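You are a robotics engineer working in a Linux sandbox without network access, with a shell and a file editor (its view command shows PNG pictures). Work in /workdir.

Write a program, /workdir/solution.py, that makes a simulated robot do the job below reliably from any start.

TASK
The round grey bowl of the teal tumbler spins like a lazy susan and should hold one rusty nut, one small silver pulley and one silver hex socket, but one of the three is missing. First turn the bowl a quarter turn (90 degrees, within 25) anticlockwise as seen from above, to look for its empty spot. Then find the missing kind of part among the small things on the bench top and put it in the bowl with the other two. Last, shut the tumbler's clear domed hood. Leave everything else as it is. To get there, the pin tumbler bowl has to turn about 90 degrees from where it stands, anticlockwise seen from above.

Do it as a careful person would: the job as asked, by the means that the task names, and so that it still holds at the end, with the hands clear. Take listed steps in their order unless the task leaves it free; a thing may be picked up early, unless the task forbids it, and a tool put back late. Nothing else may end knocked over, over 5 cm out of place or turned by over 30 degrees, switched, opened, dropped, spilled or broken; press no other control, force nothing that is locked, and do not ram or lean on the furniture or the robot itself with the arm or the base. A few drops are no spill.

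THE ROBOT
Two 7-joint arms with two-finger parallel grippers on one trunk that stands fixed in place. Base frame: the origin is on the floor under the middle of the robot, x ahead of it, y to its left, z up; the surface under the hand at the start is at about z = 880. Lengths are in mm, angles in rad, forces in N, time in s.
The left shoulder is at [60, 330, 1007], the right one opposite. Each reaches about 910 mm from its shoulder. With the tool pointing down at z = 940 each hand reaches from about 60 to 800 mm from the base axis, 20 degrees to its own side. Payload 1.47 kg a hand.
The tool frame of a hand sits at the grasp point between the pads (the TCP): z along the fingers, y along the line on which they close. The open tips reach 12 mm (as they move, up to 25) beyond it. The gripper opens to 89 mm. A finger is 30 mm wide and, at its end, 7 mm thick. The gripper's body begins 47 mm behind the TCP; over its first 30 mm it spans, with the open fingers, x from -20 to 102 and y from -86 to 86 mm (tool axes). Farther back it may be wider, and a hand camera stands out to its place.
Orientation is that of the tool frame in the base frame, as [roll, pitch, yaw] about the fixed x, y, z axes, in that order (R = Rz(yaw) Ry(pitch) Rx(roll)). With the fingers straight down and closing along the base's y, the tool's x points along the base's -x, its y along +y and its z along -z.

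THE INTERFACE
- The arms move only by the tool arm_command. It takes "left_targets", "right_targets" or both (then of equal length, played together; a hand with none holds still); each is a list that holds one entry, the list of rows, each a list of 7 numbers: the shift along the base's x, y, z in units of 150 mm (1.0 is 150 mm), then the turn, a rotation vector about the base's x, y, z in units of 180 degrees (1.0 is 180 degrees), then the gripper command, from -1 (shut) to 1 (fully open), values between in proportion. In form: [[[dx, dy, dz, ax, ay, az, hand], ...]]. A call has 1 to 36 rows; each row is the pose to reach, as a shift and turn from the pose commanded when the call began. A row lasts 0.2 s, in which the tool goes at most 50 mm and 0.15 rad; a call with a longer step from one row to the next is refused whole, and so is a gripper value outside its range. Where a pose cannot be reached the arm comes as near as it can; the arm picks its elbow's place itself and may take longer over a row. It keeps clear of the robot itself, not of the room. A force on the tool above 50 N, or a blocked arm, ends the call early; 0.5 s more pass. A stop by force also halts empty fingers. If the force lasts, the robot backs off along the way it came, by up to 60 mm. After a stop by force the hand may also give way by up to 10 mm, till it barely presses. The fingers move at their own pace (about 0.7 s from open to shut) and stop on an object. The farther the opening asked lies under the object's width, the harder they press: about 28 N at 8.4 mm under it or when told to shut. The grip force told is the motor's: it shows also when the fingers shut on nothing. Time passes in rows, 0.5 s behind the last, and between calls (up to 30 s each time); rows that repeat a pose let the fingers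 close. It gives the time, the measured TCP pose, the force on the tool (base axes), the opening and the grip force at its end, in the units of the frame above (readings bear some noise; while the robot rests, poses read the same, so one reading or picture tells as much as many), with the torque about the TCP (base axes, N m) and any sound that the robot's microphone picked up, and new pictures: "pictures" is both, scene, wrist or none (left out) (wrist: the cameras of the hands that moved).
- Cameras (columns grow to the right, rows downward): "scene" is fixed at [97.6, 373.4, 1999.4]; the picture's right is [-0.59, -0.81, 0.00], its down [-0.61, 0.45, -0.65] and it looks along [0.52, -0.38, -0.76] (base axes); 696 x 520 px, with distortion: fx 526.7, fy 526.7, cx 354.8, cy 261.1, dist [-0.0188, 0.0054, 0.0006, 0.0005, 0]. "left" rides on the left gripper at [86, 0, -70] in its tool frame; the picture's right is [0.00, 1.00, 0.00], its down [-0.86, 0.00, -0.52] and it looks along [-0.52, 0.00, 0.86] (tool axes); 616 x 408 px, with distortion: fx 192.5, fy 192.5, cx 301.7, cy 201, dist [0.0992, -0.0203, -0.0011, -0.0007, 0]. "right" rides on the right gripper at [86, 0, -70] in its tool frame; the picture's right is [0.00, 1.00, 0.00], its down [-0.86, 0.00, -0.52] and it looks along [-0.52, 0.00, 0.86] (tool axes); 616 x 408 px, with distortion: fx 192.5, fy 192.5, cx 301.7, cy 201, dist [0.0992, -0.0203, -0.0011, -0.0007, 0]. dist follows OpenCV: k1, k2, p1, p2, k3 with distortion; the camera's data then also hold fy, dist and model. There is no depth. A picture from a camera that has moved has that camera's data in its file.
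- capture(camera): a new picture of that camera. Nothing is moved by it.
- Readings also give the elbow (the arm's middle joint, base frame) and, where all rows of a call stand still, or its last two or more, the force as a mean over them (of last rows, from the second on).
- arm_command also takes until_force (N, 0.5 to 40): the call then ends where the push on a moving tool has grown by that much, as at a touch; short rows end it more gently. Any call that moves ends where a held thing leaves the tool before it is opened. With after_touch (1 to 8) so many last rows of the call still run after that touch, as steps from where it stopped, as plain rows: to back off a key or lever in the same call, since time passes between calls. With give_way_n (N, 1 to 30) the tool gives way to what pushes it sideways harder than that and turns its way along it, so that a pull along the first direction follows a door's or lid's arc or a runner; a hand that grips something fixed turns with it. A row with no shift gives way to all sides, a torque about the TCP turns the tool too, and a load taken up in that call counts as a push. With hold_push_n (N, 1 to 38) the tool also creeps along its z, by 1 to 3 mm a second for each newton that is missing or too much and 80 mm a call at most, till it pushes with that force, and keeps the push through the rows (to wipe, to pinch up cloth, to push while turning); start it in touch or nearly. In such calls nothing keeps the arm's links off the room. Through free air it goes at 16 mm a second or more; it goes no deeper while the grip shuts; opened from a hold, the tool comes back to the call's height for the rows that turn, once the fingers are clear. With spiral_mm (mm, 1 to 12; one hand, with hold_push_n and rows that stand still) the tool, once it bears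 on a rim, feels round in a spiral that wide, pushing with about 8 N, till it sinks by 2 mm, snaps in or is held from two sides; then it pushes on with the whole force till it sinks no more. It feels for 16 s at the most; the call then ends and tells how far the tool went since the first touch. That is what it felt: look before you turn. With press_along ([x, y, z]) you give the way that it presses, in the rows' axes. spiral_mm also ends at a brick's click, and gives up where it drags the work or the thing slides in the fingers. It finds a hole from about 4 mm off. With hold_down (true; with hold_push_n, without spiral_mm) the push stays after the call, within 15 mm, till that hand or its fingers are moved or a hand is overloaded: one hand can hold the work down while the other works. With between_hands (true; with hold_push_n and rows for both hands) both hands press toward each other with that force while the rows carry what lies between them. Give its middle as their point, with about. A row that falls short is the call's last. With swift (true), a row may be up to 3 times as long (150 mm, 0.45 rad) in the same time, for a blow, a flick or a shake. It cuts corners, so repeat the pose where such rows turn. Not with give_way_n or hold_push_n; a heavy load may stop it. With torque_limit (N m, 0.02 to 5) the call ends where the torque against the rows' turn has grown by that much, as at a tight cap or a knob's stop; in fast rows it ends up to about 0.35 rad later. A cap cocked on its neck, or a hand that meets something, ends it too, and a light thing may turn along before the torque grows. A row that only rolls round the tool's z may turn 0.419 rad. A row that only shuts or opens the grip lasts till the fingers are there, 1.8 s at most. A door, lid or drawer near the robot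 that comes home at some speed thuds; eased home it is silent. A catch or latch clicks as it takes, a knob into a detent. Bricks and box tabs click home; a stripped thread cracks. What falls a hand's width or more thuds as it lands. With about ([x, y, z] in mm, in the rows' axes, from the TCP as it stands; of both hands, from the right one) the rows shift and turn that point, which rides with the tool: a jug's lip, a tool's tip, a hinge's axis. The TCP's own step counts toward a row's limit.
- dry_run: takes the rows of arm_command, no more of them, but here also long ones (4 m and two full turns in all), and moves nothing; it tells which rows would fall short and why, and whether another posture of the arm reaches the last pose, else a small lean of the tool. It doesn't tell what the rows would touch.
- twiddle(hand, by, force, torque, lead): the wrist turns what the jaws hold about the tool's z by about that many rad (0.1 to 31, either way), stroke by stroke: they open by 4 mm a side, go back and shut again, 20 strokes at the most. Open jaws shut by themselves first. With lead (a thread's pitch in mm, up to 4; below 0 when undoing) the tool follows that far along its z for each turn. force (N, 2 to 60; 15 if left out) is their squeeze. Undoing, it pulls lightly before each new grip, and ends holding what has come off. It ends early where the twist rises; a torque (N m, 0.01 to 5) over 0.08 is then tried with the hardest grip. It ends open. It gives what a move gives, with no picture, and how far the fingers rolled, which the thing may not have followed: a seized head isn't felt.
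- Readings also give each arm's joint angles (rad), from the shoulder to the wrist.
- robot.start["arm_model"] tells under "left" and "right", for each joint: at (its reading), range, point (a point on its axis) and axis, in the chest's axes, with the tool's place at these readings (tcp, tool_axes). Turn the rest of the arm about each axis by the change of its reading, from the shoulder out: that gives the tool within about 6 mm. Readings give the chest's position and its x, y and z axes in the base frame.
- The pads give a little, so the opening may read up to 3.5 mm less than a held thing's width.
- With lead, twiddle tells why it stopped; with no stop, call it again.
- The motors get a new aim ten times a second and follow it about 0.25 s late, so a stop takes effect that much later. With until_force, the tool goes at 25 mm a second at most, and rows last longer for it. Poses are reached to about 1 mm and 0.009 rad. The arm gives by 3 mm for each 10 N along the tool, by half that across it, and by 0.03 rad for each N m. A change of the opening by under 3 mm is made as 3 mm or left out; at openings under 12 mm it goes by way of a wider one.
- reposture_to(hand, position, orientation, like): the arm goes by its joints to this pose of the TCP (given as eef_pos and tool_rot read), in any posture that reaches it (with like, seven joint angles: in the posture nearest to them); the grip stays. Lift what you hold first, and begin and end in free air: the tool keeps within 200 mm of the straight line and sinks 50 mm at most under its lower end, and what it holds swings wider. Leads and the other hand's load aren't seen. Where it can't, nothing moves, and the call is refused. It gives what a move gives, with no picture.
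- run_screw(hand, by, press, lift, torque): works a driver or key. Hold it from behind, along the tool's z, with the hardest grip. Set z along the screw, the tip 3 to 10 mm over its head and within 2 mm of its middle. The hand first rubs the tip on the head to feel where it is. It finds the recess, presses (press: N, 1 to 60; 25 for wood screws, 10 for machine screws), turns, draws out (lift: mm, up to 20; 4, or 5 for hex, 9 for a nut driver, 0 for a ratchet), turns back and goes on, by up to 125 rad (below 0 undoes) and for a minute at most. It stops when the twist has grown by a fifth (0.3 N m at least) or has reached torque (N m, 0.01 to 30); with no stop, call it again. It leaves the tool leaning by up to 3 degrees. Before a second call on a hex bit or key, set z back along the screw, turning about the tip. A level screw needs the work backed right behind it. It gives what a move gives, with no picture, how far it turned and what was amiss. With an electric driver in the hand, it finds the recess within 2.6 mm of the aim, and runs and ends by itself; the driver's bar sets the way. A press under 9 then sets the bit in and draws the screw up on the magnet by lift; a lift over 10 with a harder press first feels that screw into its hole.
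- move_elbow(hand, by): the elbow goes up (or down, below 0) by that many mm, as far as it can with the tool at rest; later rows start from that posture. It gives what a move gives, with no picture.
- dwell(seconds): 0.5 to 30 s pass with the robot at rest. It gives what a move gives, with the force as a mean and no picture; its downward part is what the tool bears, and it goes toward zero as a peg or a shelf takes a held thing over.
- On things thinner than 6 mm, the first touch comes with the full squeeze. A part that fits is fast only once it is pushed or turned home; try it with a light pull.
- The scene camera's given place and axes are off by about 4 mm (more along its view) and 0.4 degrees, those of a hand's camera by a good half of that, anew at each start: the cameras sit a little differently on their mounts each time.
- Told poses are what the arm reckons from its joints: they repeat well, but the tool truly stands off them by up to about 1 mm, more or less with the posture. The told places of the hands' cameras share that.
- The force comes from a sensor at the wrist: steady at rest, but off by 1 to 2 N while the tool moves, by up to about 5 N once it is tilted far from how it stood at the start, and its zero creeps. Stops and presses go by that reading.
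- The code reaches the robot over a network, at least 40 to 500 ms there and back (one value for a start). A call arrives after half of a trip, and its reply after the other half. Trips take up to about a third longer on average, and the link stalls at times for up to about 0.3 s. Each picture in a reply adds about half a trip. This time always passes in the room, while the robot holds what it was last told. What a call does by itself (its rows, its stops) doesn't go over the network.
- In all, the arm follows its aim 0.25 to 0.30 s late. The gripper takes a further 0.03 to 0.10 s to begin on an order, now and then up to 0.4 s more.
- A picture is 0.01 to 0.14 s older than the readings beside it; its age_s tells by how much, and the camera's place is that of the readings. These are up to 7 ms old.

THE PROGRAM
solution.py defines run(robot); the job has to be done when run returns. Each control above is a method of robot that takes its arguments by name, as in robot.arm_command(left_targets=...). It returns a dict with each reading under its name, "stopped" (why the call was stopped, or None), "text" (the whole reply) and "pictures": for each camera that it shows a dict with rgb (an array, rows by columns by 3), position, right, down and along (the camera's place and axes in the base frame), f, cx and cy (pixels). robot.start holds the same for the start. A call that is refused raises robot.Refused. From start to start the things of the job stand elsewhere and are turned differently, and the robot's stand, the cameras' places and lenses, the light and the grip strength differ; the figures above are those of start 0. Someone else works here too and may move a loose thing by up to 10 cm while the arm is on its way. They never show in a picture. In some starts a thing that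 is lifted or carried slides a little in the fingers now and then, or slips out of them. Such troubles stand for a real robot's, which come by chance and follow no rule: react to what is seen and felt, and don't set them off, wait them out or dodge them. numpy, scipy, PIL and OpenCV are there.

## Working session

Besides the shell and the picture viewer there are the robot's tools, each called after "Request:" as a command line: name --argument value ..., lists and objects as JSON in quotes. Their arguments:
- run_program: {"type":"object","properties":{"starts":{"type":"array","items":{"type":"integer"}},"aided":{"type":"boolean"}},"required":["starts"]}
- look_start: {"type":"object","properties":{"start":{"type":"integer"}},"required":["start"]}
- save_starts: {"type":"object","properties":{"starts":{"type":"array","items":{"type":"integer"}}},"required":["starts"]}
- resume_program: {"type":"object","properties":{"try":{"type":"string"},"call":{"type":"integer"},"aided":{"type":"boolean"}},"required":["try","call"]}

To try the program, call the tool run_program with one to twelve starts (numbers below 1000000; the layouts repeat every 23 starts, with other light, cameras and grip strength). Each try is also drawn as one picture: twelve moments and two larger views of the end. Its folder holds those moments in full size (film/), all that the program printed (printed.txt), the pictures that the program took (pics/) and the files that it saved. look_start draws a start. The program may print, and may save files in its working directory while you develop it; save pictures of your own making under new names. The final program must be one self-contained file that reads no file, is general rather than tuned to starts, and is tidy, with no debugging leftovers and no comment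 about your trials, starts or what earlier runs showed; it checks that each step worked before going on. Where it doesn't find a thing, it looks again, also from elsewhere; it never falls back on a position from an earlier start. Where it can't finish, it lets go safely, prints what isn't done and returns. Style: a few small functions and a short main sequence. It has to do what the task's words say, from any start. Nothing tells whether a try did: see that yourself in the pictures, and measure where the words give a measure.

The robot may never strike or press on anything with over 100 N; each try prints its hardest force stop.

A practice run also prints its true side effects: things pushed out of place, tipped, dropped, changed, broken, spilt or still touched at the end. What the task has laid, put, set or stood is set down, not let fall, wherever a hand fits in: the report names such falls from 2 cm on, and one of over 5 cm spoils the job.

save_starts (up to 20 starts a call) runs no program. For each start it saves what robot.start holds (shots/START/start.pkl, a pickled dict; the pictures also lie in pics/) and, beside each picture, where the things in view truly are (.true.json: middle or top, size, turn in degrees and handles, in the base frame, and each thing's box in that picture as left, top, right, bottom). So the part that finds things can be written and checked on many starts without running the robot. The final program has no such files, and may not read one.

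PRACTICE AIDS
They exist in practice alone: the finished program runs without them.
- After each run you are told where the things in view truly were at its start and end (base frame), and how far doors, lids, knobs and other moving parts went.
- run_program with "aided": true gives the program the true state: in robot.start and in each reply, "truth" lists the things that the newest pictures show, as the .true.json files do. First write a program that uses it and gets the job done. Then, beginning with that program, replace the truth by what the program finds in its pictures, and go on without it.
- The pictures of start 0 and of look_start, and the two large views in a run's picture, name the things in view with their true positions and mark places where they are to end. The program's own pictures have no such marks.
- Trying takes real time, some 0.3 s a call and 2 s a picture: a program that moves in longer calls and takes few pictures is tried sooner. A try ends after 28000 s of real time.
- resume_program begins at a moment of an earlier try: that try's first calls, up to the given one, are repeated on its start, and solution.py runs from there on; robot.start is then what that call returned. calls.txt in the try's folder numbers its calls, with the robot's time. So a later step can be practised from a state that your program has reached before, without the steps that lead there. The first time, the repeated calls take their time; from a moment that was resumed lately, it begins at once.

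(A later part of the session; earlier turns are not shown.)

View /tmp/m.png

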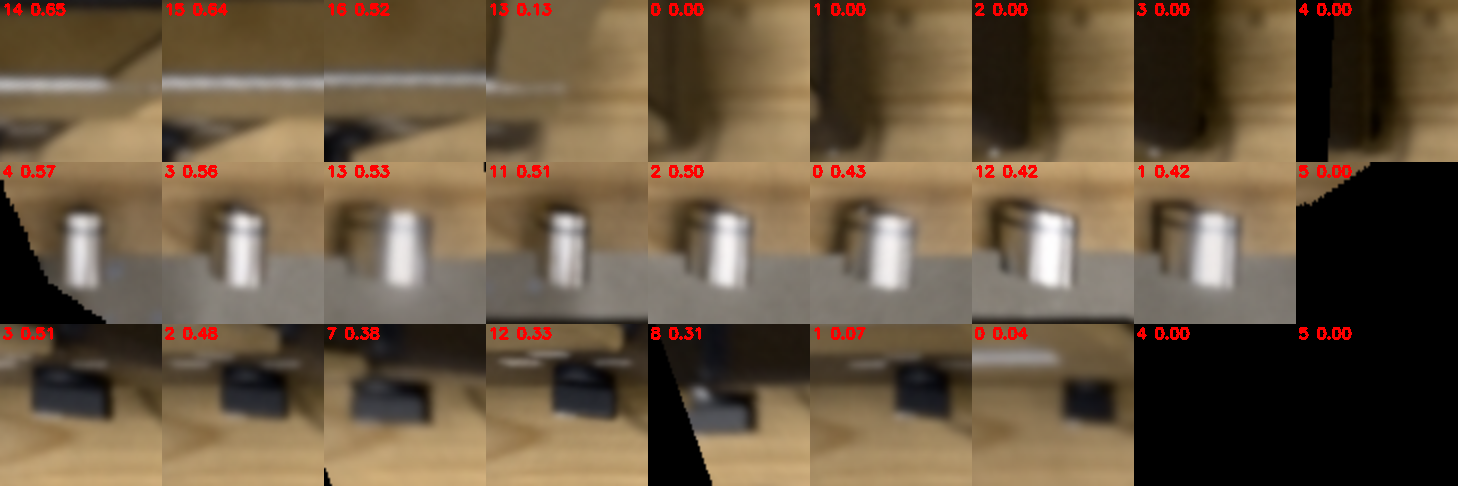

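```bash
cd /workdir; wc -l src/*.py; cat src/a_core.py
```

```text
  190 src/a_core.py
  255 src/b_see.py
  167 src/c_plan.py
  265 src/d_steps.py
   36 src/z_log.py
  913 total
"""Turn the tumbler's bowl a quarter turn, add the part that it lacks and shut its hood.

The left hand does the work, guided by its own camera. Lengths are in mm, angles in degrees.
"""
from collections import namedtuple
from contextlib import suppress
from itertools import product

import cv2
import numpy as np
from scipy import ndimage
from scipy.spatial.transform import Rotation

BENCH = 880.0
UP = np.array([0.0, 0.0, 1.0])
OPEN = 89.0
WRIST_REACH = 645  # from the shoulder
LOOKOUT = np.array([330, 130, BENCH + 350])  # in front of the chest, high over the bench's edge
EASY_POSTURE = [0.3, -0.8, 0.6, 2.3, -1.25, 1.0, 1.45]  # rad, far from the joints' limits

# The tumbler's build, in its own frame: z along the bowl's axis, x towards its back.
BASE = np.array([[-104, -110, BENCH], [116, 110, BENCH + 90]])
BACK = np.array([[103, -110, BENCH], [116, 110, BENCH + 221]])
DIAL = np.array([[-126, -78, BENCH], [-104, -46, BENCH + 60]])
BUTTON = np.array([[-115, 46, BENCH], [-104, 74, BENCH + 40]])
FLOOR_RADIUS, FLOOR = 67.0, BENCH + 96
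RIM_RADIUS, RIM = 82.5, BENCH + 160
HINGE = np.array([107, 0, BENCH + 223])
HANDLE = np.array([-220, 0, -117])  # the middle of the shut hood's handle, from the hinge
HANDLE_WIDTH = 70
HOOD_OPEN = 110
UPRIGHT = 10  # the most that the hand can lean inside the bowl

# Places for the hand in that frame: x, y, height over the bench, heading and tilt.
HOME = (-200, 0, 220, 0, 45)
PERCH = (-260, 0, 440, 0, 75)
BOWL_VIEWS = [(-200, 0, 300, 0, 60), (-120, 0, 230, 0, 45)]
NEAR_VIEWS = [(-200, 185, 320, 0, 45), (-260, 185, 250, 0, 30), (-260, 60, 250, 0, 30), (-260, -60, 250, 0, 30),
              (-260, -180, 250, 0, 30), (-260, -305, 250, -30, 30), (-210, -160, 250, 0, 50),
              (-200, -180, 320, 0, 45), (-120, -180, 320, 0, 45)]
FAR_VIEWS = [(-270, -380, 250, -50, 40), (-270, -460, 250, -60, 55), (-270, -120, 220, 0, 20), (-270, 120, 220, 0, 20),
             (-280, 310, 320, 10, 30), (-280, 440, 320, 25, 30), (-280, 570, 320, 40, 30), (-280, 700, 320, 50, 30)]

Kind = namedtuple("Kind", "name radius bore height rusty")
KINDS = (Kind("rusty nut", 14.0, 5.0, 16.0, True), Kind("silver pulley", 9.0, 2.5, 16.0, False),
         Kind("hex socket", 12.5, 8.5, 34.0, False))
Part = namedtuple("Part", "kind foot lying score")  # lying: the heading of its axis, None if it stands
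Bowl = namedtuple("Bowl", "tumbler parts view")
Grasp = namedtuple("Grasp", "pos above heading tilt opening margin")


class Failure(Exception):
    """A step did not work."""


# ---------------------------------------------------------------- geometry and the arm

def turn(axis, degrees):
    return Rotation.from_euler(axis, degrees, degrees=True)


def unit(vectors):
    return vectors / np.maximum(np.linalg.norm(vectors, axis=-1, keepdims=True), 1e-9)


def lattice(middle, reach, count):
    steps = [np.linspace(-r, r, n) for _, r, n in np.broadcast(middle, reach, count)]
    return middle + np.stack(np.meshgrid(*steps, indexing="ij"), axis=-1).reshape(-1, len(steps))


def level_grid(middle, reach, cell):
    side = 2 * (reach // cell) + 1
    return lattice(middle, [reach, reach, 0], [side, side, 1]).reshape(side, side, 3)


def climb(score, start, rounds):
    """The best point of ever finer lattices, each given by its reach and its count of points a side."""
    for reach, count in rounds:
        trials = lattice(start, reach, count)
        start = trials[np.argmax(score(trials))]
    return start


def tool_axes(heading, tilt):
    """Fingers leaning by tilt from straight down towards heading, the camera on the far side."""
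    heading, tilt = np.broadcast_arrays(heading, tilt)
    return turn("ZYZ", np.stack([heading, 180 - tilt, np.full(tilt.shape, 180)], axis=-1))


class Frame:
    """The tumbler's frame."""

    def __init__(self, x, y, yaw):
        self.origin, self.yaw = np.array([x, y, 0.0]), yaw
        self.axes = turn("z", yaw).as_matrix()

    def at(self, points):
        return self.origin + np.asarray(points) @ self.axes.T

    def local(self, points):
        return (points - self.origin) @ self.axes

    def pose(self, place):
        x, y, height, heading, tilt = place
        return self.at([x, y, BENCH + height]), tool_axes(self.yaw + heading, tilt)


class Hand:
    """One arm, commanded by absolute poses: pairs of a position and a rotation."""

    def __init__(self, robot, side):
        self.robot, self.side, self.reply = robot, side, robot.start
        self.shoulder = np.add(robot.start["chest position"], robot.start["arm_model"][side]["point"][0])
        self.opening, self.camera_shift = OPEN, np.zeros(3)
        self.pos, self.rot = self.measured()

    def read(self, name):
        return np.array(self.reply[f"{self.side}_{name}"], float)

    def measured(self):
        return self.read("eef_pos"), Rotation.from_euler("xyz", self.read("tool_rot"))

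    def targets(self, poses):
        rows = [[*(pos - self.pos) / 150, *(rot * self.rot.inv()).as_rotvec() / np.pi, 2 * self.opening / OPEN - 1]
                for pos, rot in poses]
        return {f"{self.side}_targets": [rows]}

    def steps(self, poses, step):
        rows, (start, start_rot) = [], (self.pos, self.rot)
        for pos, rot in poses:
            swing = (rot * start_rot.inv()).as_rotvec()
            count = 1 + int(max(np.linalg.norm(pos - start) / step, np.linalg.norm(swing) / 0.13))
            rows += [(start + (pos - start) * t, Rotation.from_rotvec(swing * t) * start_rot)
                     for t in np.arange(1, count + 1) / count]
            start, start_rot = pos, rot
        return rows

    def move(self, *poses, step=40, **guard):
        """Go through the poses; tell whether the hand got there. Only a guarded move may stop, at a touch."""
        rows = self.steps(poses, step)
        for first in range(0, len(rows), 36):
            batch = rows[first:first + 36]
            self.reply = self.robot.arm_command(**self.targets(batch), **guard)
            stop = self.reply["stopped"]
            if stop:
                self.pos, self.rot = self.measured()
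                if guard and "force" in stop:
                    return False
                raise Failure(stop)
            self.pos, self.rot = batch[-1]
        if np.linalg.norm(self.read("eef_pos") - self.pos) > 10:
            raise Failure("the arm fell short of its aim")
        return True

    def feel_way(self, *poses, force=10):
        """Go slowly through poses that should be free, and give up at a touch."""
        if not self.move(*poses, step=8, until_force=force):
            raise Failure("the hand met something on its way")

    def raised(self, height):
        return self.pos + height * UP, self.rot

    def backed(self, distance):
        return self.pos + self.rot.apply([0, 0, -distance]), self.rot

    def grip(self, opening):
        self.opening = min(opening, OPEN)
        self.move((self.pos, self.rot))
        return float(self.read("grip_width"))

    def holds(self):
        return self.read("grip_width") > self.opening + 2

    def reaches(self, pose):
        return "fall short" not in self.robot.dry_run(**self.targets([pose]))["text"]

    def unwind(self, pose):
        """Go to a pose in free air and take up an easy posture there."""
        self.move(pose)
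        with suppress(self.robot.Refused):
            self.reply = self.robot.reposture_to(hand=self.side, position=list(self.pos), like=EASY_POSTURE,
                                                 orientation=list(self.rot.as_euler("xyz")))

    def look_from(self, pose):
        """Go to a pose in free air, bring the elbow back up there and take a picture at rest."""
        self.move(pose)
        if self.read("elbow")[2] < self.shoulder[2] + 250:
            self.robot.move_elbow(hand=self.side, by=150)
        self.reply = self.robot.dwell(seconds=0.5)
        return View(self.robot.capture(camera=self.side)["pictures"][self.side], self)
```

```bash
cd /workdir; cat src/b_see.py
```

```text
# ---------------------------------------------------------------- seeing the tumbler

def sample(image, pixels):
    count = pixels.size // 2
    rows = np.resize(pixels, (count // 2048 + 1, 2048, 2)).astype(np.float32)
    values = cv2.remap(image, rows, None, cv2.INTER_LINEAR, borderValue=[np.nan] * 4)
    return values.reshape(-1, *image.shape[2:])[:count].reshape(pixels.shape[:-1] + image.shape[2:])


class View:
    """A picture from the hand's camera, in which points of the room can be looked up."""

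    def __init__(self, picture, hand):
        self.axes = np.array([picture[axis] for axis in ("right", "down", "along")])
        self.position = picture["position"] + hand.camera_shift @ self.axes
        self.focus, self.middle = np.array([picture["f"], picture["fy"]]), np.array([picture["cx"], picture["cy"]])
        self.distortion, self.tool = picture["dist"], hand.measured()
        self.rgb = cv2.GaussianBlur(picture["rgb"].astype(np.float32), (0, 0), 0.6)
        self.log = np.log(self.rgb + 12)
        red, green, blue = np.moveaxis(np.log(self.rgb + 6), -1, 0)
        self.tone = np.dstack([red - green, green - blue, green])  # redness, yellowness, brightness
        self.hidden = self.hand_outline(hand.read("grip_width") / 2)

    def pixels(self, points):
        x, y, z = np.moveaxis((points - self.position) @ self.axes.T, -1, 0)
        x, y = np.clip([x, y] / np.maximum(z, 1e-3), -1.8, 1.8)
        k1, k2, p1, p2, k3 = self.distortion
        r2 = x * x + y * y
        gain = 1 + r2 * (k1 + r2 * (k2 + r2 * k3)) + 2 * (p1 * y + p2 * x)
        return np.stack([x * gain + p2 * r2, y * gain + p1 * r2], axis=-1) * self.focus + self.middle

    def on_hand(self, points):
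        return self.tool[0] + self.tool[1].apply(points)

    def hand_outline(self, pad):
        """The pixels that the fingers and the gripper may cover."""
        covered = np.zeros(self.rgb.shape[:2], np.uint8)
        tip = np.interp(pad, [22, 45], [26, 14])
        finger = [(pad - 1, tip), (pad + 8, tip), (pad + 15, -5), (55 + pad * 0.8, -45), (90, -65),
                  (0, -65), (0, -42), (pad - 1, -35)]
        for side, x in product((1, -1), (-16, 0, 16)):
            outline = self.pixels(self.on_hand([(x, side * y, z) for y, z in finger]))
            cv2.fillPoly(covered, [outline.round().astype(np.int32)], 1)
        return covered > 0

    def at(self, image, points):
        """The image's values at the points; NaN where they are outside it or hidden by the hand."""
        image = image.astype(np.float32)
        image[self.hidden] = np.nan
        return sample(image, self.pixels(points))

    def contrast(self, lines):
        """How clear an edge the picture has along lines, which are rows of points."""
        pixels = self.pixels(lines)
        across = unit(np.gradient(pixels, axis=-2))[..., ::-1] * [1, -1]
        step = np.linalg.norm(sample(self.rgb, pixels + across) - sample(self.rgb, pixels - across), axis=-1)
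        return np.sqrt(np.nan_to_num(step)).mean(axis=-1)


def camera_error(views):
    """How far the camera sits off its told place, from the edges of the open fingers in the views."""
    edges = [((16.5, 47, 12), (16.5, 51.5, 12)), ((16.5, 52.5, 10.5), (16.5, 52.5, 1)),
             ((9, 44.5, 11.5), (-8, 44.5, 11.5)), ((-12, 44.5, 7.5), (-12, 44.5, -16.5))]
    lines = [np.linspace(*edge, 8) * [1, side, 1] for edge in edges for side in (1, -1)]

    def score(shifts):
        return sum(view.contrast(view.on_hand(line) - (shifts @ view.axes)[:, None])
                   for view in views for line in lines)

    return climb(score, np.zeros(3), [(12, 25), (1, 9)])


def placed(points, frames):
    """Points of the tumbler in each of the frames, which are rows of x, y and yaw."""
    return points @ turn("z", frames[:, 2:]).as_matrix().transpose(0, 2, 1) + frames[:, None] * [1, 1, 0]


def spot_tumbler(view):
    """The tumbler's rough frame, from the outline of its teal body; None if it is not in view."""
    red, green, blue = np.moveaxis(view.rgb, -1, 0)
    teal = (np.minimum(green, blue) > 1.4 * red + 10) & (blue < 1.3 * green)
    back = lattice([103, 0, RIM + 20], [0, 100, 30], [1, 2, 3])
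    body = np.vstack([back, lattice([-97, 0, BASE[1, 2]], [0, 90, 0], [1, 7, 1])])
    around = np.vstack([back * [1, 1.2, 1], lattice([-120, 0, BENCH], [0, 95, 0], [1, 4, 1]),
                        lattice([-90, 0, BENCH], [0, 150, 0], [1, 2, 1])])
    frames = lattice(LOOKOUT * [1, 1, 0] + [370, 0, 0], [350, 500, 30], [89, 126, 5])
    inside, outside = (np.nan_to_num(view.at(teal, placed(points, frames))).mean(axis=1) for points in (body, around))
    best = np.argmax(inside - outside)
    return Frame(*frames[best]) if inside[best] - outside[best] > 0.7 else None


def fit_tumbler(views, rough):
    """The frame near a rough one in which the edges of the bowl and the body fit the views best."""
    around = turn("z", np.arange(0, 360, 7.5)[:, None])
    edges = [around.apply([RIM_RADIUS, 0, RIM]), around.apply([FLOOR_RADIUS, 0, FLOOR])]
    edges += [np.linspace((104, y, BENCH + 130), (104, y, BENCH + 215), 12) for y in (-109, 109)]
    edges += [np.linspace((-95, y, BENCH + 88), (-50, y, BENCH + 88), 12) for y in (-105, 105)]

    def score(frames):
        return sum(view.contrast(placed(edge, frames)) * len(edge) for view in views for edge in edges)

    rounds = [([24, 24, 12], [25, 25, 13]), (2, 9), (0.5, 7)]
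    return Frame(*climb(score, np.array([*rough.origin[:2], rough.yaw]), rounds))


def bowl_turn(first, bowl):
    """How far the bowl has turned anticlockwise, from the places of its two parts."""
    places = [[complex(*each.tumbler.local(each.parts[kind].foot)[:2]) * each.parts[kind].score
               for kind in contents(first)] for each in (first, bowl)]
    return np.degrees(np.angle(np.vdot(*places)))


def contents(bowl):
    """The two kinds that show most clearly in the bowl."""
    return sorted(bowl.parts, key=lambda kind: bowl.parts[kind].score)[1:]


def has_gained(before, bowl):
    """Whether the bowl's floor shows a patch of a part's size that it did not show before."""
    floor = level_grid([0, 0, FLOOR + 10], 62, 2)
    inside = np.hypot(floor[..., 0], floor[..., 1]) < 62
    old = before.view.at(before.view.log, before.tumbler.at(floor[inside]))

    def change(frames):
        step = np.nan_to_num(bowl.view.at(bowl.view.log, placed(floor[inside], frames)) - old)
        return np.linalg.norm(step - np.median(step, axis=1, keepdims=True), axis=-1)

    start = np.array([*bowl.tumbler.origin[:2], bowl.tumbler.yaw])
    aligned = climb(lambda frames: -change(frames).mean(axis=1), start, [([2, 2, 9], 7), ([0.5, 0.5, 1.5], 5)])
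    patches = np.zeros(inside.shape)
    patches[inside] = change(aligned[None])[0]
    dbg("gain", 100 * ndimage.uniform_filter(patches, 11).max())
    return ndimage.uniform_filter(patches, 11).max() > 0.3


def handle_edges(view, tumbler, angles, shift):
    """How clearly all four sides of the hood's handle show at each of the angles; NaN out of view."""
    section = lattice(HANDLE + [0, shift, 0], [10.5, 0, 3], [2, 1, 2])
    corners = tumbler.at(HINGE + section @ turn("y", angles[:, None]).as_matrix().transpose(0, 2, 1))
    rows, each = view.pixels(corners)[..., 1], np.arange(len(angles))
    top, bottom = corners[each, rows.argmin(axis=1)], corners[each, rows.argmax(axis=1)]
    half = tumbler.axes[:, 1] * HANDLE_WIDTH / 2
    outline = [top - half, top + half, bottom + half, bottom - half]
    sides = [view.contrast(np.linspace(outline[i - 1], outline[i], 10, axis=1)[:, 1:-1]) for i in range(4)]
    return np.where(np.min(sides, axis=0) > 0, np.prod(sides, axis=0) ** 0.25, np.nan)


def hood_angle(views, tumbler):
    """The hood's angle, from where its black handle stands on its arc; None if that is not seen."""
    angles = np.arange(-1, HOOD_OPEN + 1.1, 0.5)
    scores = [[handle_edges(view, tumbler, angles, shift) for view in views] for shift in np.linspace(-4.5, 4.5, 7)]
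    score = np.ma.masked_invalid(scores).mean(axis=1).filled(0).max(axis=0)
    dbg("hood", angles[np.argmax(score)], score.max(), score[abs(angles - angles[np.argmax(score)]) > 8].max())
    return np.clip(angles[np.argmax(score)], 0, HOOD_OPEN) if score.max() > 6 else None


# ---------------------------------------------------------------- seeing the small parts

def bench_tone(views, tumbler):
    patch = tumbler.at(lattice([-200, 0, BENCH], [80, 200, 0], [20, 40, 1]))
    return np.nanmedian([view.at(view.tone, patch) for view in views], axis=(0, 1))


def oddness(tone):
    """From 0 for the colours of the bench, lit or shaded, to 1 for any other; tone is told from the bench's."""
    redder, yellower, brighter = np.moveaxis(tone, -1, 0)
    shade = np.maximum(-brighter, 0)
    off = [abs(redder - 0.06 * shade - 0.01) / (0.12 + 0.06 * shade), shade - yellower / 0.15, (shade - 0.4) / 0.8]
    return np.nan_to_num(np.clip((np.max(off, axis=0) - 0.4) / 0.6, 0, 1), nan=1)


def finish(tone, kind):
    """Where the colour suits the kind: rusty, or else neither rusty nor blue."""
    redder, yellower, _ = np.moveaxis(tone, -1, 0)
    rust = (redder > 0.18) & (redder < 0.8) & (yellower > 0.03)
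    return rust if kind.rusty else ~rust & ((redder > -0.35) | (yellower > -0.3))


def offsets(cell):
    """The cells of a kernel as complex numbers, in mm from its middle."""
    return level_grid([0, 0, 0], 28, cell) @ [1, 1j, 0]


def within(distance, limit):
    return np.clip(0.5 + (limit - distance) / 2, 0, 1)


def match(field, kernel):
    """The field's weighted mean under the kernel, everywhere; complex values count as directions."""
    parts = (np.real, np.imag) if np.iscomplexobj(kernel) else (np.real,)
    return sum(cv2.filter2D(np.float32(part(field)), -1, part(kernel) / abs(kernel).sum()) for part in parts)


def slopes(view, points):
    """Which way the picture brightens on a grid of points, and how its edges lie there (as doubled angles)."""
    image = view.at(view.log, points)
    slope = np.nan_to_num(np.gradient(image, axis=0) + 1j * np.gradient(image, axis=1))
    grey, power, faint = slope.mean(axis=-1), (abs(slope) ** 2).mean(axis=-1), 0.035
    return grey / np.hypot(abs(grey), faint), (slope ** 2).mean(axis=-1) / (power + faint ** 2)


def standing(view, wood, kind, feet):
    """How much each point of a 1 mm grid looks like the foot of an upright part: a ring round a dark bore."""
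    tops, z = feet + kind.height * UP, offsets(1)
    (rising, edges), outward = slopes(view, tops), np.exp(1j * np.angle(z))
    bore = match(rising, within(abs(abs(z) - kind.bore), 1.3) * outward)
    rim = match(edges, within(abs(abs(z) - kind.radius + 1), 1.3) * outward ** 2)
    colour = match(finish(view.at(view.tone, tops) - wood, kind), within(abs(z), kind.radius - 2))
    return np.prod(np.clip([bore, 0.1 + 1.3 * rim, 1.5 * colour], 0, 1), axis=0)


def lying(view, wood, kind, feet, headings):
    """The same for a part on its side, for each heading: a patch that is not wood, streaked lengthways."""
    tops, scores = feet + 1.6 * kind.radius * UP, []
    edges, tone = slopes(view, tops)[1], view.at(view.tone, tops) - wood
    odd, suits = oddness(tone), finish(tone, kind)
    for axis in np.exp(1j * np.radians(headings)):
        z = offsets(1) / axis
        along, across = abs(z.real) - kind.height / 2, abs(z.imag) - kind.radius
        top = within(along, -2) * within(across, -0.45 * kind.radius)
        around = (1 - within(along, 4) * within(across, 3)) * within(abs(z), 27)
        streaks = match(edges, -within(along, -5) * within(across, -3) * axis ** 2)
        patch = match(odd, top) - match(odd, around)
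        scores.append(np.sqrt(np.prod(np.clip([streaks, patch, 2 * match(suits, top) - 0.5], 0, 1), axis=0)))
    return scores


def agreed(scores):
    """The mean of the three best views, since others may be blocked."""
    return np.sort(scores, axis=0)[-3:].mean(axis=0)


def locate(views, wood, kind, middle, reach, headings=()):
    """The likeliest place of such a part within reach of middle: upright, or lying along one of the headings."""
    feet = level_grid(middle, reach + 28, 1)
    score = agreed([[standing(view, wood, kind, feet), *lying(view, wood, kind, feet, headings)] for view in views])
    score *= np.linalg.norm(feet - middle, axis=-1) <= reach
    pose, i, j = np.unravel_index(np.argmax(score), score.shape)
    return Part(kind, feet[i, j], [None, *headings][pose], score.max())


def likeliest_part(views, room, kind):
    """Among the small things that rise from the open bench, the one most like the kind; None if there are none."""
    z, level = abs(offsets(room.CELL)), room.grid + 0.75 * kind.height * UP
    odd = [oddness(view.at(view.tone, level) - room.wood) for view in views]
    score = agreed([match(each, within(z, 8)) - match(each, within(abs(z - 24), 3)) for each in odd])
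    score *= room.is_open(room.grid, kind)
    peaks = (score == ndimage.maximum_filter(score, 15)) & (score > 0.2)
    spots = room.grid[peaks][np.argsort(-score[peaks])][:10]
    parts = [locate(views, room.wood, kind, spot, 16, range(0, 180, 10)) for spot in spots]
    parts = [part for part in parts if room.is_open(part.foot[None], kind)[0]]
    dbg("parts", *[f"{p.score:.2f} {room.tumbler.local(p.foot)[:2].round()} {p.lying}" for p in sorted(parts, key=lambda p: -p.score)[:3]])
    return max(parts, key=lambda part: part.score, default=None)
```

```bash
cd /workdir; cat src/c_plan.py; cat src/d_steps.py; cat src/z_log.py; cat dev/build.sh
```

```text
# ---------------------------------------------------------------- room for the hand

def box_distance(points, box):
    outside = np.maximum(box[0] - points, points - box[1])
    return np.linalg.norm(np.maximum(outside, 0), axis=-1) + np.minimum(outside.max(axis=-1), 0)


def tumbler_distance(points):
    """How far points in the tumbler's frame are from it, with its hood open."""
    x, y, z = np.moveaxis(points, -1, 0)
    wall = np.interp(z, [FLOOR, RIM], [FLOOR_RADIUS, RIM_RADIUS - 3]) + 1.5
    bowl = np.hypot(np.hypot(x, y) - wall, np.maximum(z - RIM, 0)) - 2
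    x, y, z = np.moveaxis((points - HINGE) @ turn("y", HOOD_OPEN).as_matrix(), -1, 0)
    shell = np.hypot(np.minimum(x + 102, 0), y) - 108
    hood = np.linalg.norm([shell, np.maximum(abs(z + 66) - 66, 0), np.maximum(x, 0)], axis=0) - 2
    return np.min([bowl, hood] + [box_distance(points, box) for box in (BASE, BACK, DIAL, BUTTON)], axis=0)


def bare_wood(view, wood):
    """The pixels that show the bench top: plain wood, and shaded wood that joins it."""
    redder, yellower, brighter = np.moveaxis(view.tone - wood, -1, 0)
    shade = np.maximum(-brighter, 0)
    plain = (abs(redder) < 0.05) & (abs(yellower - 0.03) < 0.08) & (shade < 0.3)
    shaded = (abs(redder - 0.02 - 0.06 * shade) < 0.07 + 0.06 * shade) & (yellower > 0.1 * shade - 0.08) & (shade < 1.2)
    shaded = ndimage.binary_opening(shaded & ~view.hidden, np.ones((3, 3)))
    return ndimage.binary_propagation(ndimage.binary_opening(plain & shaded, np.ones((7, 7))), mask=shaded)


class Room:
    """A map of the bench. Wherever its bare top cannot be seen something stands, and what is wide is also tall."""

    X, Y, CELL = (-420, 260), (-760, 900), 2
    LOW, TALL, HANDLES = BENCH + 30, BENCH + 300, BENCH + 210

    def __init__(self, tumbler, views):
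        x, y = np.meshgrid(np.arange(*self.X, self.CELL), np.arange(*self.Y, self.CELL), indexing="ij")
        plan = np.dstack([x, y, np.full(x.shape, BENCH)])
        self.tumbler, self.grid, self.wood = tumbler, tumbler.at(plan), bench_tone(views, tumbler)
        bare = [bare_wood(view, self.wood) for view in views]
        seen = [sum(view.at(mask, self.grid + height * UP) > 0.5 for view, mask in zip(views, bare)) >= 2
                for height in (0, 25)]
        self.edge = x[np.argmax(seen[0].sum(axis=1) > 100), 0]
        taken = ~(seen[0] & seen[1]) & (x > self.edge + 30) & (box_distance(plan, BASE) > 18)
        self.taken = ndimage.binary_opening(taken, np.ones((3, 3)))
        tall = ndimage.grey_opening(ndimage.grey_closing(self.taken, 19), 25)  # closed, as mirrors show wood too
        self.to_tall, self.to_any = self.away_from(tall), self.away_from(self.taken)

    def away_from(self, cells):
        return (ndimage.distance_transform_edt(~cells) - ndimage.distance_transform_edt(cells)) * self.CELL

    def read(self, field, local):
        cells = (local[..., :2] - [self.X[0], self.Y[0]]) / self.CELL
        return ndimage.map_coordinates(field, np.moveaxis(cells, -1, 0), order=1, mode="nearest")

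    def is_open(self, feet, kind):
        """Whether such a part could rest there, on the bench and outside the machines."""
        local = self.tumbler.local(feet)
        free = np.minimum(self.read(self.to_tall, local) + 3, box_distance(local, BASE))
        return (free > 0.7 * kind.radius) & (box_distance(local, DIAL) > 0) & (local[..., 0] > self.edge)

    def forget(self, part):
        """Take a part off the map, so that the hand may come close to it."""
        others = self.taken & (np.linalg.norm(self.grid - part.foot, axis=-1) > part.kind.height * 0.75)
        self.to_any = self.away_from(others)

    def open_spot(self):
        """A place near the tumbler with free bench all round it."""
        local = self.tumbler.local(self.grid)
        free = np.min([self.to_any, box_distance(local, BASE), local[..., 0] - self.edge], axis=0)
        return self.grid.reshape(-1, 3)[np.argmax(free - 0.15 * abs(local[..., 1]))]

    def distance(self, points):
        """How far points are from anything. High up, handles may stand out from the machines' fronts."""
        local = self.tumbler.local(points)
        z = local[..., 2]
        tall, handles, low = (self.read(self.to_tall, local), self.read(self.to_tall, local + [35, 0, 0]),
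                              self.read(self.to_any, local))
        tall = np.minimum(tall, np.maximum(handles, self.HANDLES - z))
        over = [np.where(z > top, np.hypot(np.maximum(away, 0), z - top), away)
                for away, top in ((tall, self.TALL), (low, self.LOW))]
        return np.min([tumbler_distance(local), *over], axis=0)


def hand_balls(opening):
    """The fingers, the gripper and its camera as balls (x, y, z, radius) in the tool's frame."""
    pad, knuckle = opening / 2, 46.5 + 0.4 * opening
    rods = [((-11, pad + 4, 21), (-11, pad + 8, -16), 4), ((11, pad + 4, 21), (11, pad + 8, -16), 4),
            ((0, pad + 7, -22), (0, knuckle, -46), 7.5),
            ((-8, 38, -59), (-21, 31, -145), 12), ((14, 38, -59), (21, 31, -145), 12),
            ((-45, 10, -92), (-45, 10, -110), 14), ((89, 0, -79), (88, 0, -80), 21),
            ((0, 40, -160), (0, 52, -160), 10), ((0, 0, -180), (0, 0, -250), 40)]
    balls = [(x, side * y, z, radius) for start, end, radius in rods for side in (1, -1)
             for x, y, z in np.linspace(start, end, 2 + int(np.linalg.norm(np.subtract(start, end)) / radius))]
    return np.unique(balls, axis=0)


def clearance(hand, room, pos, rot, opening):
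    """For rows of poses, the least distance of the hand and wrist from the room and from the end of their reach."""
    balls, axes = hand_balls(opening), rot.as_matrix().reshape(-1, 3, 3)
    centres = pos[:, None] + balls[:, :3] @ axes.transpose(0, 2, 1)
    along = axes[:, :, 2]
    flange = pos - 247 * along
    across = unit(np.cross(hand.shoulder - flange, along))
    wrist = flange + 76 * np.cross(along, across)
    housing = np.stack([wrist - 50 * across, wrist, wrist + 50 * across], axis=1)
    free = np.minimum((room.distance(centres) - balls[:, 3]).min(axis=1), room.distance(housing).min(axis=1) - 45)
    return np.minimum(free, WRIST_REACH - np.linalg.norm(wrist - hand.shoulder, axis=1))


def route(hand, room, start, goal, rot):
    """Poses from start to goal that bend away from whatever is near."""
    path = [start]
    while np.linalg.norm(goal - path[-1]) > 20:
        ahead = unit(goal - path[-1])
        ways = unit(lattice(ahead, 1.01, 5))
        ways = ways[ways @ ahead > 0.35]
        free = clearance(hand, room, path[-1] + 12 * ways, rot, hand.opening)
        path.append(path[-1] + 12 * ways[np.argmax(np.minimum(free, 30) + 5 * ways @ ahead)])
    return [(pos, rot) for pos in path[::2] + [goal]]


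def span(part, heading):
    """The part's width between jaws of that heading."""
    if part.lying is None:
        return np.full(heading.shape, 2 * part.kind.radius)
    skew = np.radians(heading - part.lying)
    return 2 * part.kind.radius * abs(np.cos(skew)) + part.kind.height * abs(np.sin(skew))


def grip_point(part, foot, heading, tilt, short):
    """Where the TCP is while the pads hold the part on foot, their middle stopping short of it by so much."""
    under_tips = part.kind.height / 4 if part.lying is None else 3
    height = under_tips + 10 * np.cos(np.radians(tilt)) + 15 * np.sin(np.radians(tilt))
    pads = turn("z", heading[:, None]).apply(np.column_stack([-short, 0 * short, height]))
    return foot + pads - tool_axes(heading, tilt).apply([0, 0, 15])


def plan_grasp(hand, room, part, foot, tilts, rise=50, held_width=None):
    """The hand's pose and opening round the part on foot that leave most room, there and on the way up and out."""
    lift = room.tumbler.axes @ [-20, 0, rise]
    heading, tilt, short = np.array(list(product(range(-90, 91, 2), tilts, (0, 7))), float).T
    pos, rot = grip_point(part, foot, heading, tilt, short), tool_axes(heading, tilt)
    width = span(part, heading) if held_width is None else np.full(len(pos), held_width)
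    plans = []
    for opening in np.arange(6, 31, 6) + width.min():
        free = np.min([clearance(hand, room, pos + share * lift, rot, opening) for share in (0, 0.5, 1)], axis=0)
        margin = np.minimum(free, (opening - width) / 2 + 1)
        merit = (np.minimum(margin, 11) + 0.05 * np.minimum(free, 40) + 4 * (tilt <= UPRIGHT) * (margin > 5)
                 - 0.2 * width - 0.6 * short - 0.005 * abs(heading + 20) - 0.01 * tilt)
        i = np.argmax(merit)
        plans.append((merit[i], Grasp(pos[i], pos[i] + lift, heading[i], tilt[i], opening, margin[i])))
    grasp = max(plans, key=lambda plan: plan[0])[1]
    dbg("plan", np.round(room.tumbler.local(grasp.pos)), grasp[2:])
    if grasp.margin < -4:
        raise Failure(f"there is no room for the hand round the {part.kind.name}")
    return grasp


def empty_spot(bowl, kinds):
    """The place on the near half of the bowl's floor that is farthest from its wall and from those parts."""
    middle = bowl.tumbler.at([0, 0, FLOOR])
    spots = bowl.tumbler.at(lattice([-18, 0, FLOOR], [6, 24, 0], [5, 17, 1]))
    room = [np.linalg.norm(spots - bowl.parts[kind].foot, axis=1) - kind.radius for kind in kinds]
    room.append(FLOOR_RADIUS - 10 - np.linalg.norm(spots - middle, axis=1))
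    return spots[np.argmax(np.min(room, axis=0))]


# ---------------------------------------------------------------- turning the bowl

def get_ready(robot, hand):
    """Move the idle hand out of the way, and turn the working one's camera to the far side."""
    idle = Hand(robot, "right")
    idle.move((idle.pos + [-100, -250, 60], idle.rot))
    hand.move((hand.pos, turn("z", 90) * hand.rot), (hand.pos, tool_axes(0, 0)))


def find_tumbler(hand):
    """Look round for the tumbler, and calibrate the camera over the bench in front of it."""
    for heading, tilt in ((0, 55), (-35, 55), (35, 55), (0, 70)):
        rough = spot_tumbler(hand.look_from((LOOKOUT, tool_axes(heading, tilt))))
        if rough:
            views = [hand.look_from(rough.pose(place)) for place in (BOWL_VIEWS[0], HOME)]
            hand.camera_shift = camera_error(views)
            dbg("rough", rough.origin, rough.yaw, "shift", hand.camera_shift)
            return rough
    raise Failure("the tumbler is nowhere to be seen")


def look_in_bowl(hand, tumbler):
    """Measure the tumbler's frame anew, and the likeliest place in its bowl for each kind of part."""
    hand.opening = OPEN
    TAG[0] = "bowl"
    views = [hand.look_from(tumbler.pose(place)) for place in BOWL_VIEWS]
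    hand.move(tumbler.pose(HOME))
    tumbler = fit_tumbler(views, tumbler)
    wood, floor = bench_tone(views, tumbler), tumbler.at([0, 0, FLOOR])
    parts = {kind: locate(views, wood, kind, floor, 55) for kind in KINDS}
    dbg("bowl", tumbler.origin[:2], float(tumbler.yaw), *[f"{p.score:.2f} {tumbler.local(p.foot)[:2].round()}" for p in parts.values()])
    return Bowl(tumbler, parts, views[-1])


def read_bowl(hand, tumbler):
    """Look in the bowl till two of its parts show clearly."""
    for _ in range(3):
        bowl = look_in_bowl(hand, tumbler)
        if all(bowl.parts[kind].score > 0.3 for kind in contents(bowl)):
            return bowl
        tumbler = bowl.tumbler
    raise Failure("the two parts in the bowl cannot be made out")


def rim_pose(tumbler, angle, back=0):
    """Jaws astride the bowl's leaning wall at that angle, or drawn back from there."""
    spin = turn("z", angle)
    rot = turn("z", tumbler.yaw) * spin * turn("y", 10) * tool_axes(90, 0)
    return tumbler.at(spin.apply([RIM_RADIUS - 2, 0, RIM - 4])) + rot.apply([0, 0, -back]), rot


def stroke_rim(hand, tumbler, by):
    """Pinch the near side of the rim and carry it round the bowl's axis."""
    angles, home = 172 + np.linspace(-by / 2, by / 2, 16), tumbler.pose(HOME)[0]
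    above = rim_pose(tumbler, angles[0], back=70)
    hand.opening = 30
    hand.move((home, above[1]), above)
    if hand.move(rim_pose(tumbler, angles[0]), step=5, until_force=5) and hand.grip(0) > 1:
        dbg("rim", hand.read("grip_width"), hand.read("wrist_force"))
        hand.move(*[rim_pose(tumbler, angle) for angle in angles[1:]], until_force=20)
        dbg("rim end", hand.read("grip_width"), hand.read("wrist_force"))
    hand.grip(30)
    hand.move(hand.backed(70), (home, hand.rot))


def turn_bowl(hand, tumbler):
    """Turn the bowl till its parts stand a quarter turn on from where they were."""
    first = bowl = read_bowl(hand, tumbler)
    for _ in range(6):
        left = 90 - bowl_turn(first, bowl)
        dbg("left", left)
        if abs(left) < 8:
            return bowl
        stroke_rim(hand, bowl.tumbler, left / np.ceil(abs(left) / 50))
        bowl = read_bowl(hand, bowl.tumbler)
    raise Failure("the bowl does not follow the hand")


# ---------------------------------------------------------------- adding the missing part

def search_bench(hand, tumbler, kind):
    """Map the bench and find such a part on it, first round the tumbler and then farther off."""
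    hand.opening, views = 0, []
    for places, least in ((NEAR_VIEWS, 0.55), (FAR_VIEWS, 0.5)):
        hand.unwind(tumbler.pose(PERCH))
        TAG[0] = "survey"
        views += [hand.look_from(pose) for pose in map(tumbler.pose, places) if hand.reaches(pose)]
        hand.move(tumbler.pose(BOWL_VIEWS[0]))
        room = Room(tumbler, views)
        part = likeliest_part(views, room, kind)
        TAG[0] = "other"
        if part and part.score > least:
            room.forget(part)
            return room, part
    raise Failure(f"no {kind.name} is to be seen on the bench")


def way_home(hand, room, start, rot):
    """Poses that keep low till in front of the tumbler, and rise there."""
    home = room.tumbler.pose(HOME)[0]
    return route(hand, room, start, np.append(home[:2], start[2]), rot) + [(home, rot)]


def go_home(hand, room):
    start, rot = hand.raised(max(BENCH + 80 - hand.pos[2], 0))
    hand.move(*way_home(hand, room, start, rot))


def come_from_home(hand, room, grasp):
    home, *way = way_home(hand, room, grasp.above, tool_axes(grasp.heading, grasp.tilt))[::-1]
    hand.move(home)
    hand.feel_way(*way)


def pick(hand, room, part, grasp):
    hand.opening = grasp.opening
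    come_from_home(hand, room, grasp)
    hand.feel_way((grasp.pos + 30 * UP, hand.rot), (grasp.pos, hand.rot), force=5)
    hand.grip(0)
    dbg("width", hand.read("grip_width"), hand.read("wrist_force"))
    if not (hand.holds() and hand.move((grasp.above, hand.rot), until_force=10)):
        hand.grip(grasp.opening)
        raise Failure(f"the {part.kind.name} did not come with the hand")


def lower(hand, place):
    """Sink towards the place till what is held touches down, let go of it and rise again."""
    try:
        hand.move((place.pos + 15 * UP, hand.rot), step=5, until_force=4)
        if hand.pos[2] > place.pos[2] + 25:
            raise Failure("something is in the way of the part")
        hand.move((place.pos - 15 * UP, hand.rot), step=2, until_force=3)
        dbg("touched down at", hand.pos - place.pos, hand.read("wrist_force"), hand.read("grip_width"))
        hand.grip(min(place.opening, hand.read("grip_width") + 14))
    finally:
        hand.move(hand.raised(15), (place.above, hand.rot), step=10)


def put_on_bench(hand, room, part):
    tilt = np.degrees(np.arccos(hand.rot.apply([0, 0, 1]) @ -UP))
    place = plan_grasp(hand, room, part, room.open_spot(), [tilt], held_width=hand.read("grip_width"))
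    hand.move(*route(hand, room, hand.pos, place.above, hand.rot), (place.above, tool_axes(place.heading, tilt)))
    lower(hand, place)


def put_in_bowl(hand, room, part, spot):
    place = plan_grasp(hand, room, part, spot, [UPRIGHT], RIM - FLOOR + 22, hand.read("grip_width"))
    go_home(hand, room)
    come_from_home(hand, room, place)
    lower(hand, place)


def bring(hand, room, part, spot):
    """Take the part to that spot in the bowl, or out onto the open bench if only a leaning hand can get at it."""
    grasp = plan_grasp(hand, room, part, part.foot, range(UPRIGHT, 61, 5))
    try:
        pick(hand, room, part, grasp)
        if grasp.tilt <= UPRIGHT:
            put_in_bowl(hand, room, part, spot)
        else:
            put_on_bench(hand, room, part)
    except Failure as trouble:
        print("Trying again:", trouble)
    with suppress(Failure):
        if hand.holds():
            go_home(hand, room)
            put_on_bench(hand, room, part)
    if hand.holds():
        raise Failure(f"the {part.kind.name} cannot be set down")
    go_home(hand, room)


def add_missing_part(hand, bowl):
    """Bring the kind that the bowl lacks, as often as it takes till the bowl shows it."""
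    present = contents(bowl)
    kind, = set(KINDS) - set(present)
    for _ in range(16):
        room, part = search_bench(hand, bowl.tumbler, kind)
        bring(hand, room, part, empty_spot(bowl, present))
        before, bowl = bowl, look_in_bowl(hand, bowl.tumbler)
        if has_gained(before, bowl):
            return bowl
    raise Failure(f"the {kind.name} could not be brought to the bowl")


# ---------------------------------------------------------------- shutting the hood

def look_at_hood(hand, tumbler):
    """The hood's angle, from a low view and a high one."""
    hand.opening = OPEN
    for side in (-100, 100, 0):
        TAG[0] = "hood"
        low = hand.look_from(tumbler.pose((-250, side, 220, 0, 60)))
        hand.unwind(tumbler.pose(PERCH))
        TAG[0] = "hood2"
        angle = hood_angle([low, hand.look_from(tumbler.pose(PERCH))], tumbler)
        if angle is not None:
            return angle
    raise Failure("the hood's handle cannot be made out")


def handle_pose(tumbler, angle, taken_at, back=0):
    """Jaws round the ends of the hood's handle, having turned with it since the angle taken_at."""
    rot = tool_axes(tumbler.yaw, np.interp(taken_at, [37, 73, 110], [38, 55, 95]) + taken_at - angle)
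    return tumbler.at(HINGE + turn("y", angle).apply(HANDLE - [4, 0, 1])) + rot.apply([0, 0, -8 - back]), rot


def stroke_hood(hand, tumbler, start):
    """Swing the hood by its handle for a part of its way; tell whether it was felt to come home."""
    end, home = start - start / (start // 42 + 1), False
    hand.move(handle_pose(tumbler, start, start, back=60))
    if hand.move(handle_pose(tumbler, start, start), step=5, until_force=8):
        hand.grip(HANDLE_WIDTH - 4)
    dbg("tab", hand.read("grip_width"), hand.read("wrist_force"), hand.read("joint angles"))
    if hand.holds():
        slow = min(start, 6)
        hand.move(*[handle_pose(tumbler, angle, start) for angle in np.linspace(start, max(end, slow), 16)])
        dbg("swung", hand.read("grip_width"), hand.read("wrist_force"), hand.read("joint angles"))
        if end < slow or slow == 0:
            last = [handle_pose(tumbler, angle, start) for angle in np.linspace(slow, -4, 24)]
            home = not hand.move(*last, until_force=8)
            dbg("home", home, hand.pos - handle_pose(tumbler, 0, start)[0], hand.read("wrist_force"))
    hand.grip(OPEN)
    hand.move(hand.backed(80))
    return home


def shut_hood(hand, tumbler):
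    """Bring the hood down stroke by stroke, till it is both felt and seen to be shut."""
    angle = look_at_hood(hand, tumbler)
    for _ in range(9):
        home = stroke_hood(hand, tumbler, angle)
        angle = look_at_hood(hand, tumbler)
        if home and angle < 3:
            return
    raise Failure("the hood does not shut")


# ---------------------------------------------------------------- the job

def let_go(hand):
    """Rest whatever is held on what is under it, open the fingers and draw back."""
    with suppress(Failure, hand.robot.Refused):
        if hand.holds():
            hand.move(hand.raised(BENCH - hand.pos[2]), step=5, until_force=4)
    with suppress(Failure, hand.robot.Refused):
        hand.grip(hand.read("grip_width") + 15)
        hand.move(hand.backed(60), until_force=10)


def run(robot):
    hand = Hand(robot, "left")
    to_do = ["turning the bowl", "adding the missing part", "shutting the hood"]
    try:
        get_ready(robot, hand)
        bowl = turn_bowl(hand, find_tumbler(hand))
        to_do.pop(0)
        bowl = add_missing_part(hand, bowl)
        to_do.pop(0)
        shut_hood(hand, bowl.tumbler)
    except (Failure, robot.Refused) as trouble:
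        let_go(hand)
        print(f"Not done: {', '.join(to_do)} ({trouble})")


# ---- dev harness
import pickle, traceback
TAG = ["other"]
NOTES = []
def dbg(*a): NOTES.append(" ".join(str(np.round(x, 1)) if isinstance(x, (float, np.ndarray)) else str(tuple(round(float(v), 1) for v in x)) if isinstance(x, tuple) else str(x) for x in a))
_print = print
def print(*a): _print(*a); dbg("PRINT", *a)
if "STATE" not in globals(): STATE = {}
class Spy:
    def __init__(self, robot):
        self.robot, self.start, self.Refused, self.log = robot, robot.start, robot.Refused, []
        self.note("start", {}, robot.start)
    def note(self, name, kw, r):
        for t in r.get("truth", []) or []: STATE[t["name"]] = t
        e = {k: v for k, v in r.items() if k not in ("text", "pictures")}
        e.update(call=name, tag=TAG[0], opts={k: v for k, v in kw.items() if "targets" not in k}, state=dict(STATE), pictures=r.get("pictures"))
        heard = [l for l in r["text"].split("\n") if "heard" in l]
        if heard: dbg("   [", len(self.log), heard, "]")
        if r.get("stopped"): dbg("   [", len(self.log), "stopped:", r["stopped"][:60], r.get("left_wrist_force"), "]")
        self.log.append(e)
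    def __getattr__(self, name):
        def call(**kw):
            r = getattr(self.robot, name)(**kw); self.note(name, kw, r); return r
        return call
real_run = run
def run(robot):
    np.set_printoptions(precision=1, suppress=True, linewidth=200)
    spy = Spy(robot)
    try: real_run(spy)
    except Exception: print("CRASH " + traceback.format_exc()[-150:]); dbg(traceback.format_exc())
    for e in spy.log:
        for p in (e["pictures"] or {}).values(): p.pop("rgb", None)
    pickle.dump(spy.log, open("log.pkl", "wb"))
    open("notes.txt", "w").write("\n".join(NOTES) + "\n")
#!/bin/bash
cd /workdir/src
case $1 in
 log) cat a_core.py b_see.py c_plan.py d_steps.py z_log.py;;
 final) cat a_core.py b_see.py c_plan.py d_steps.py | grep -v -E '^\s*(dbg\(|TAG\[0\] =)';;
esac > ../solution.py
python -m py_compile ../solution.py
```

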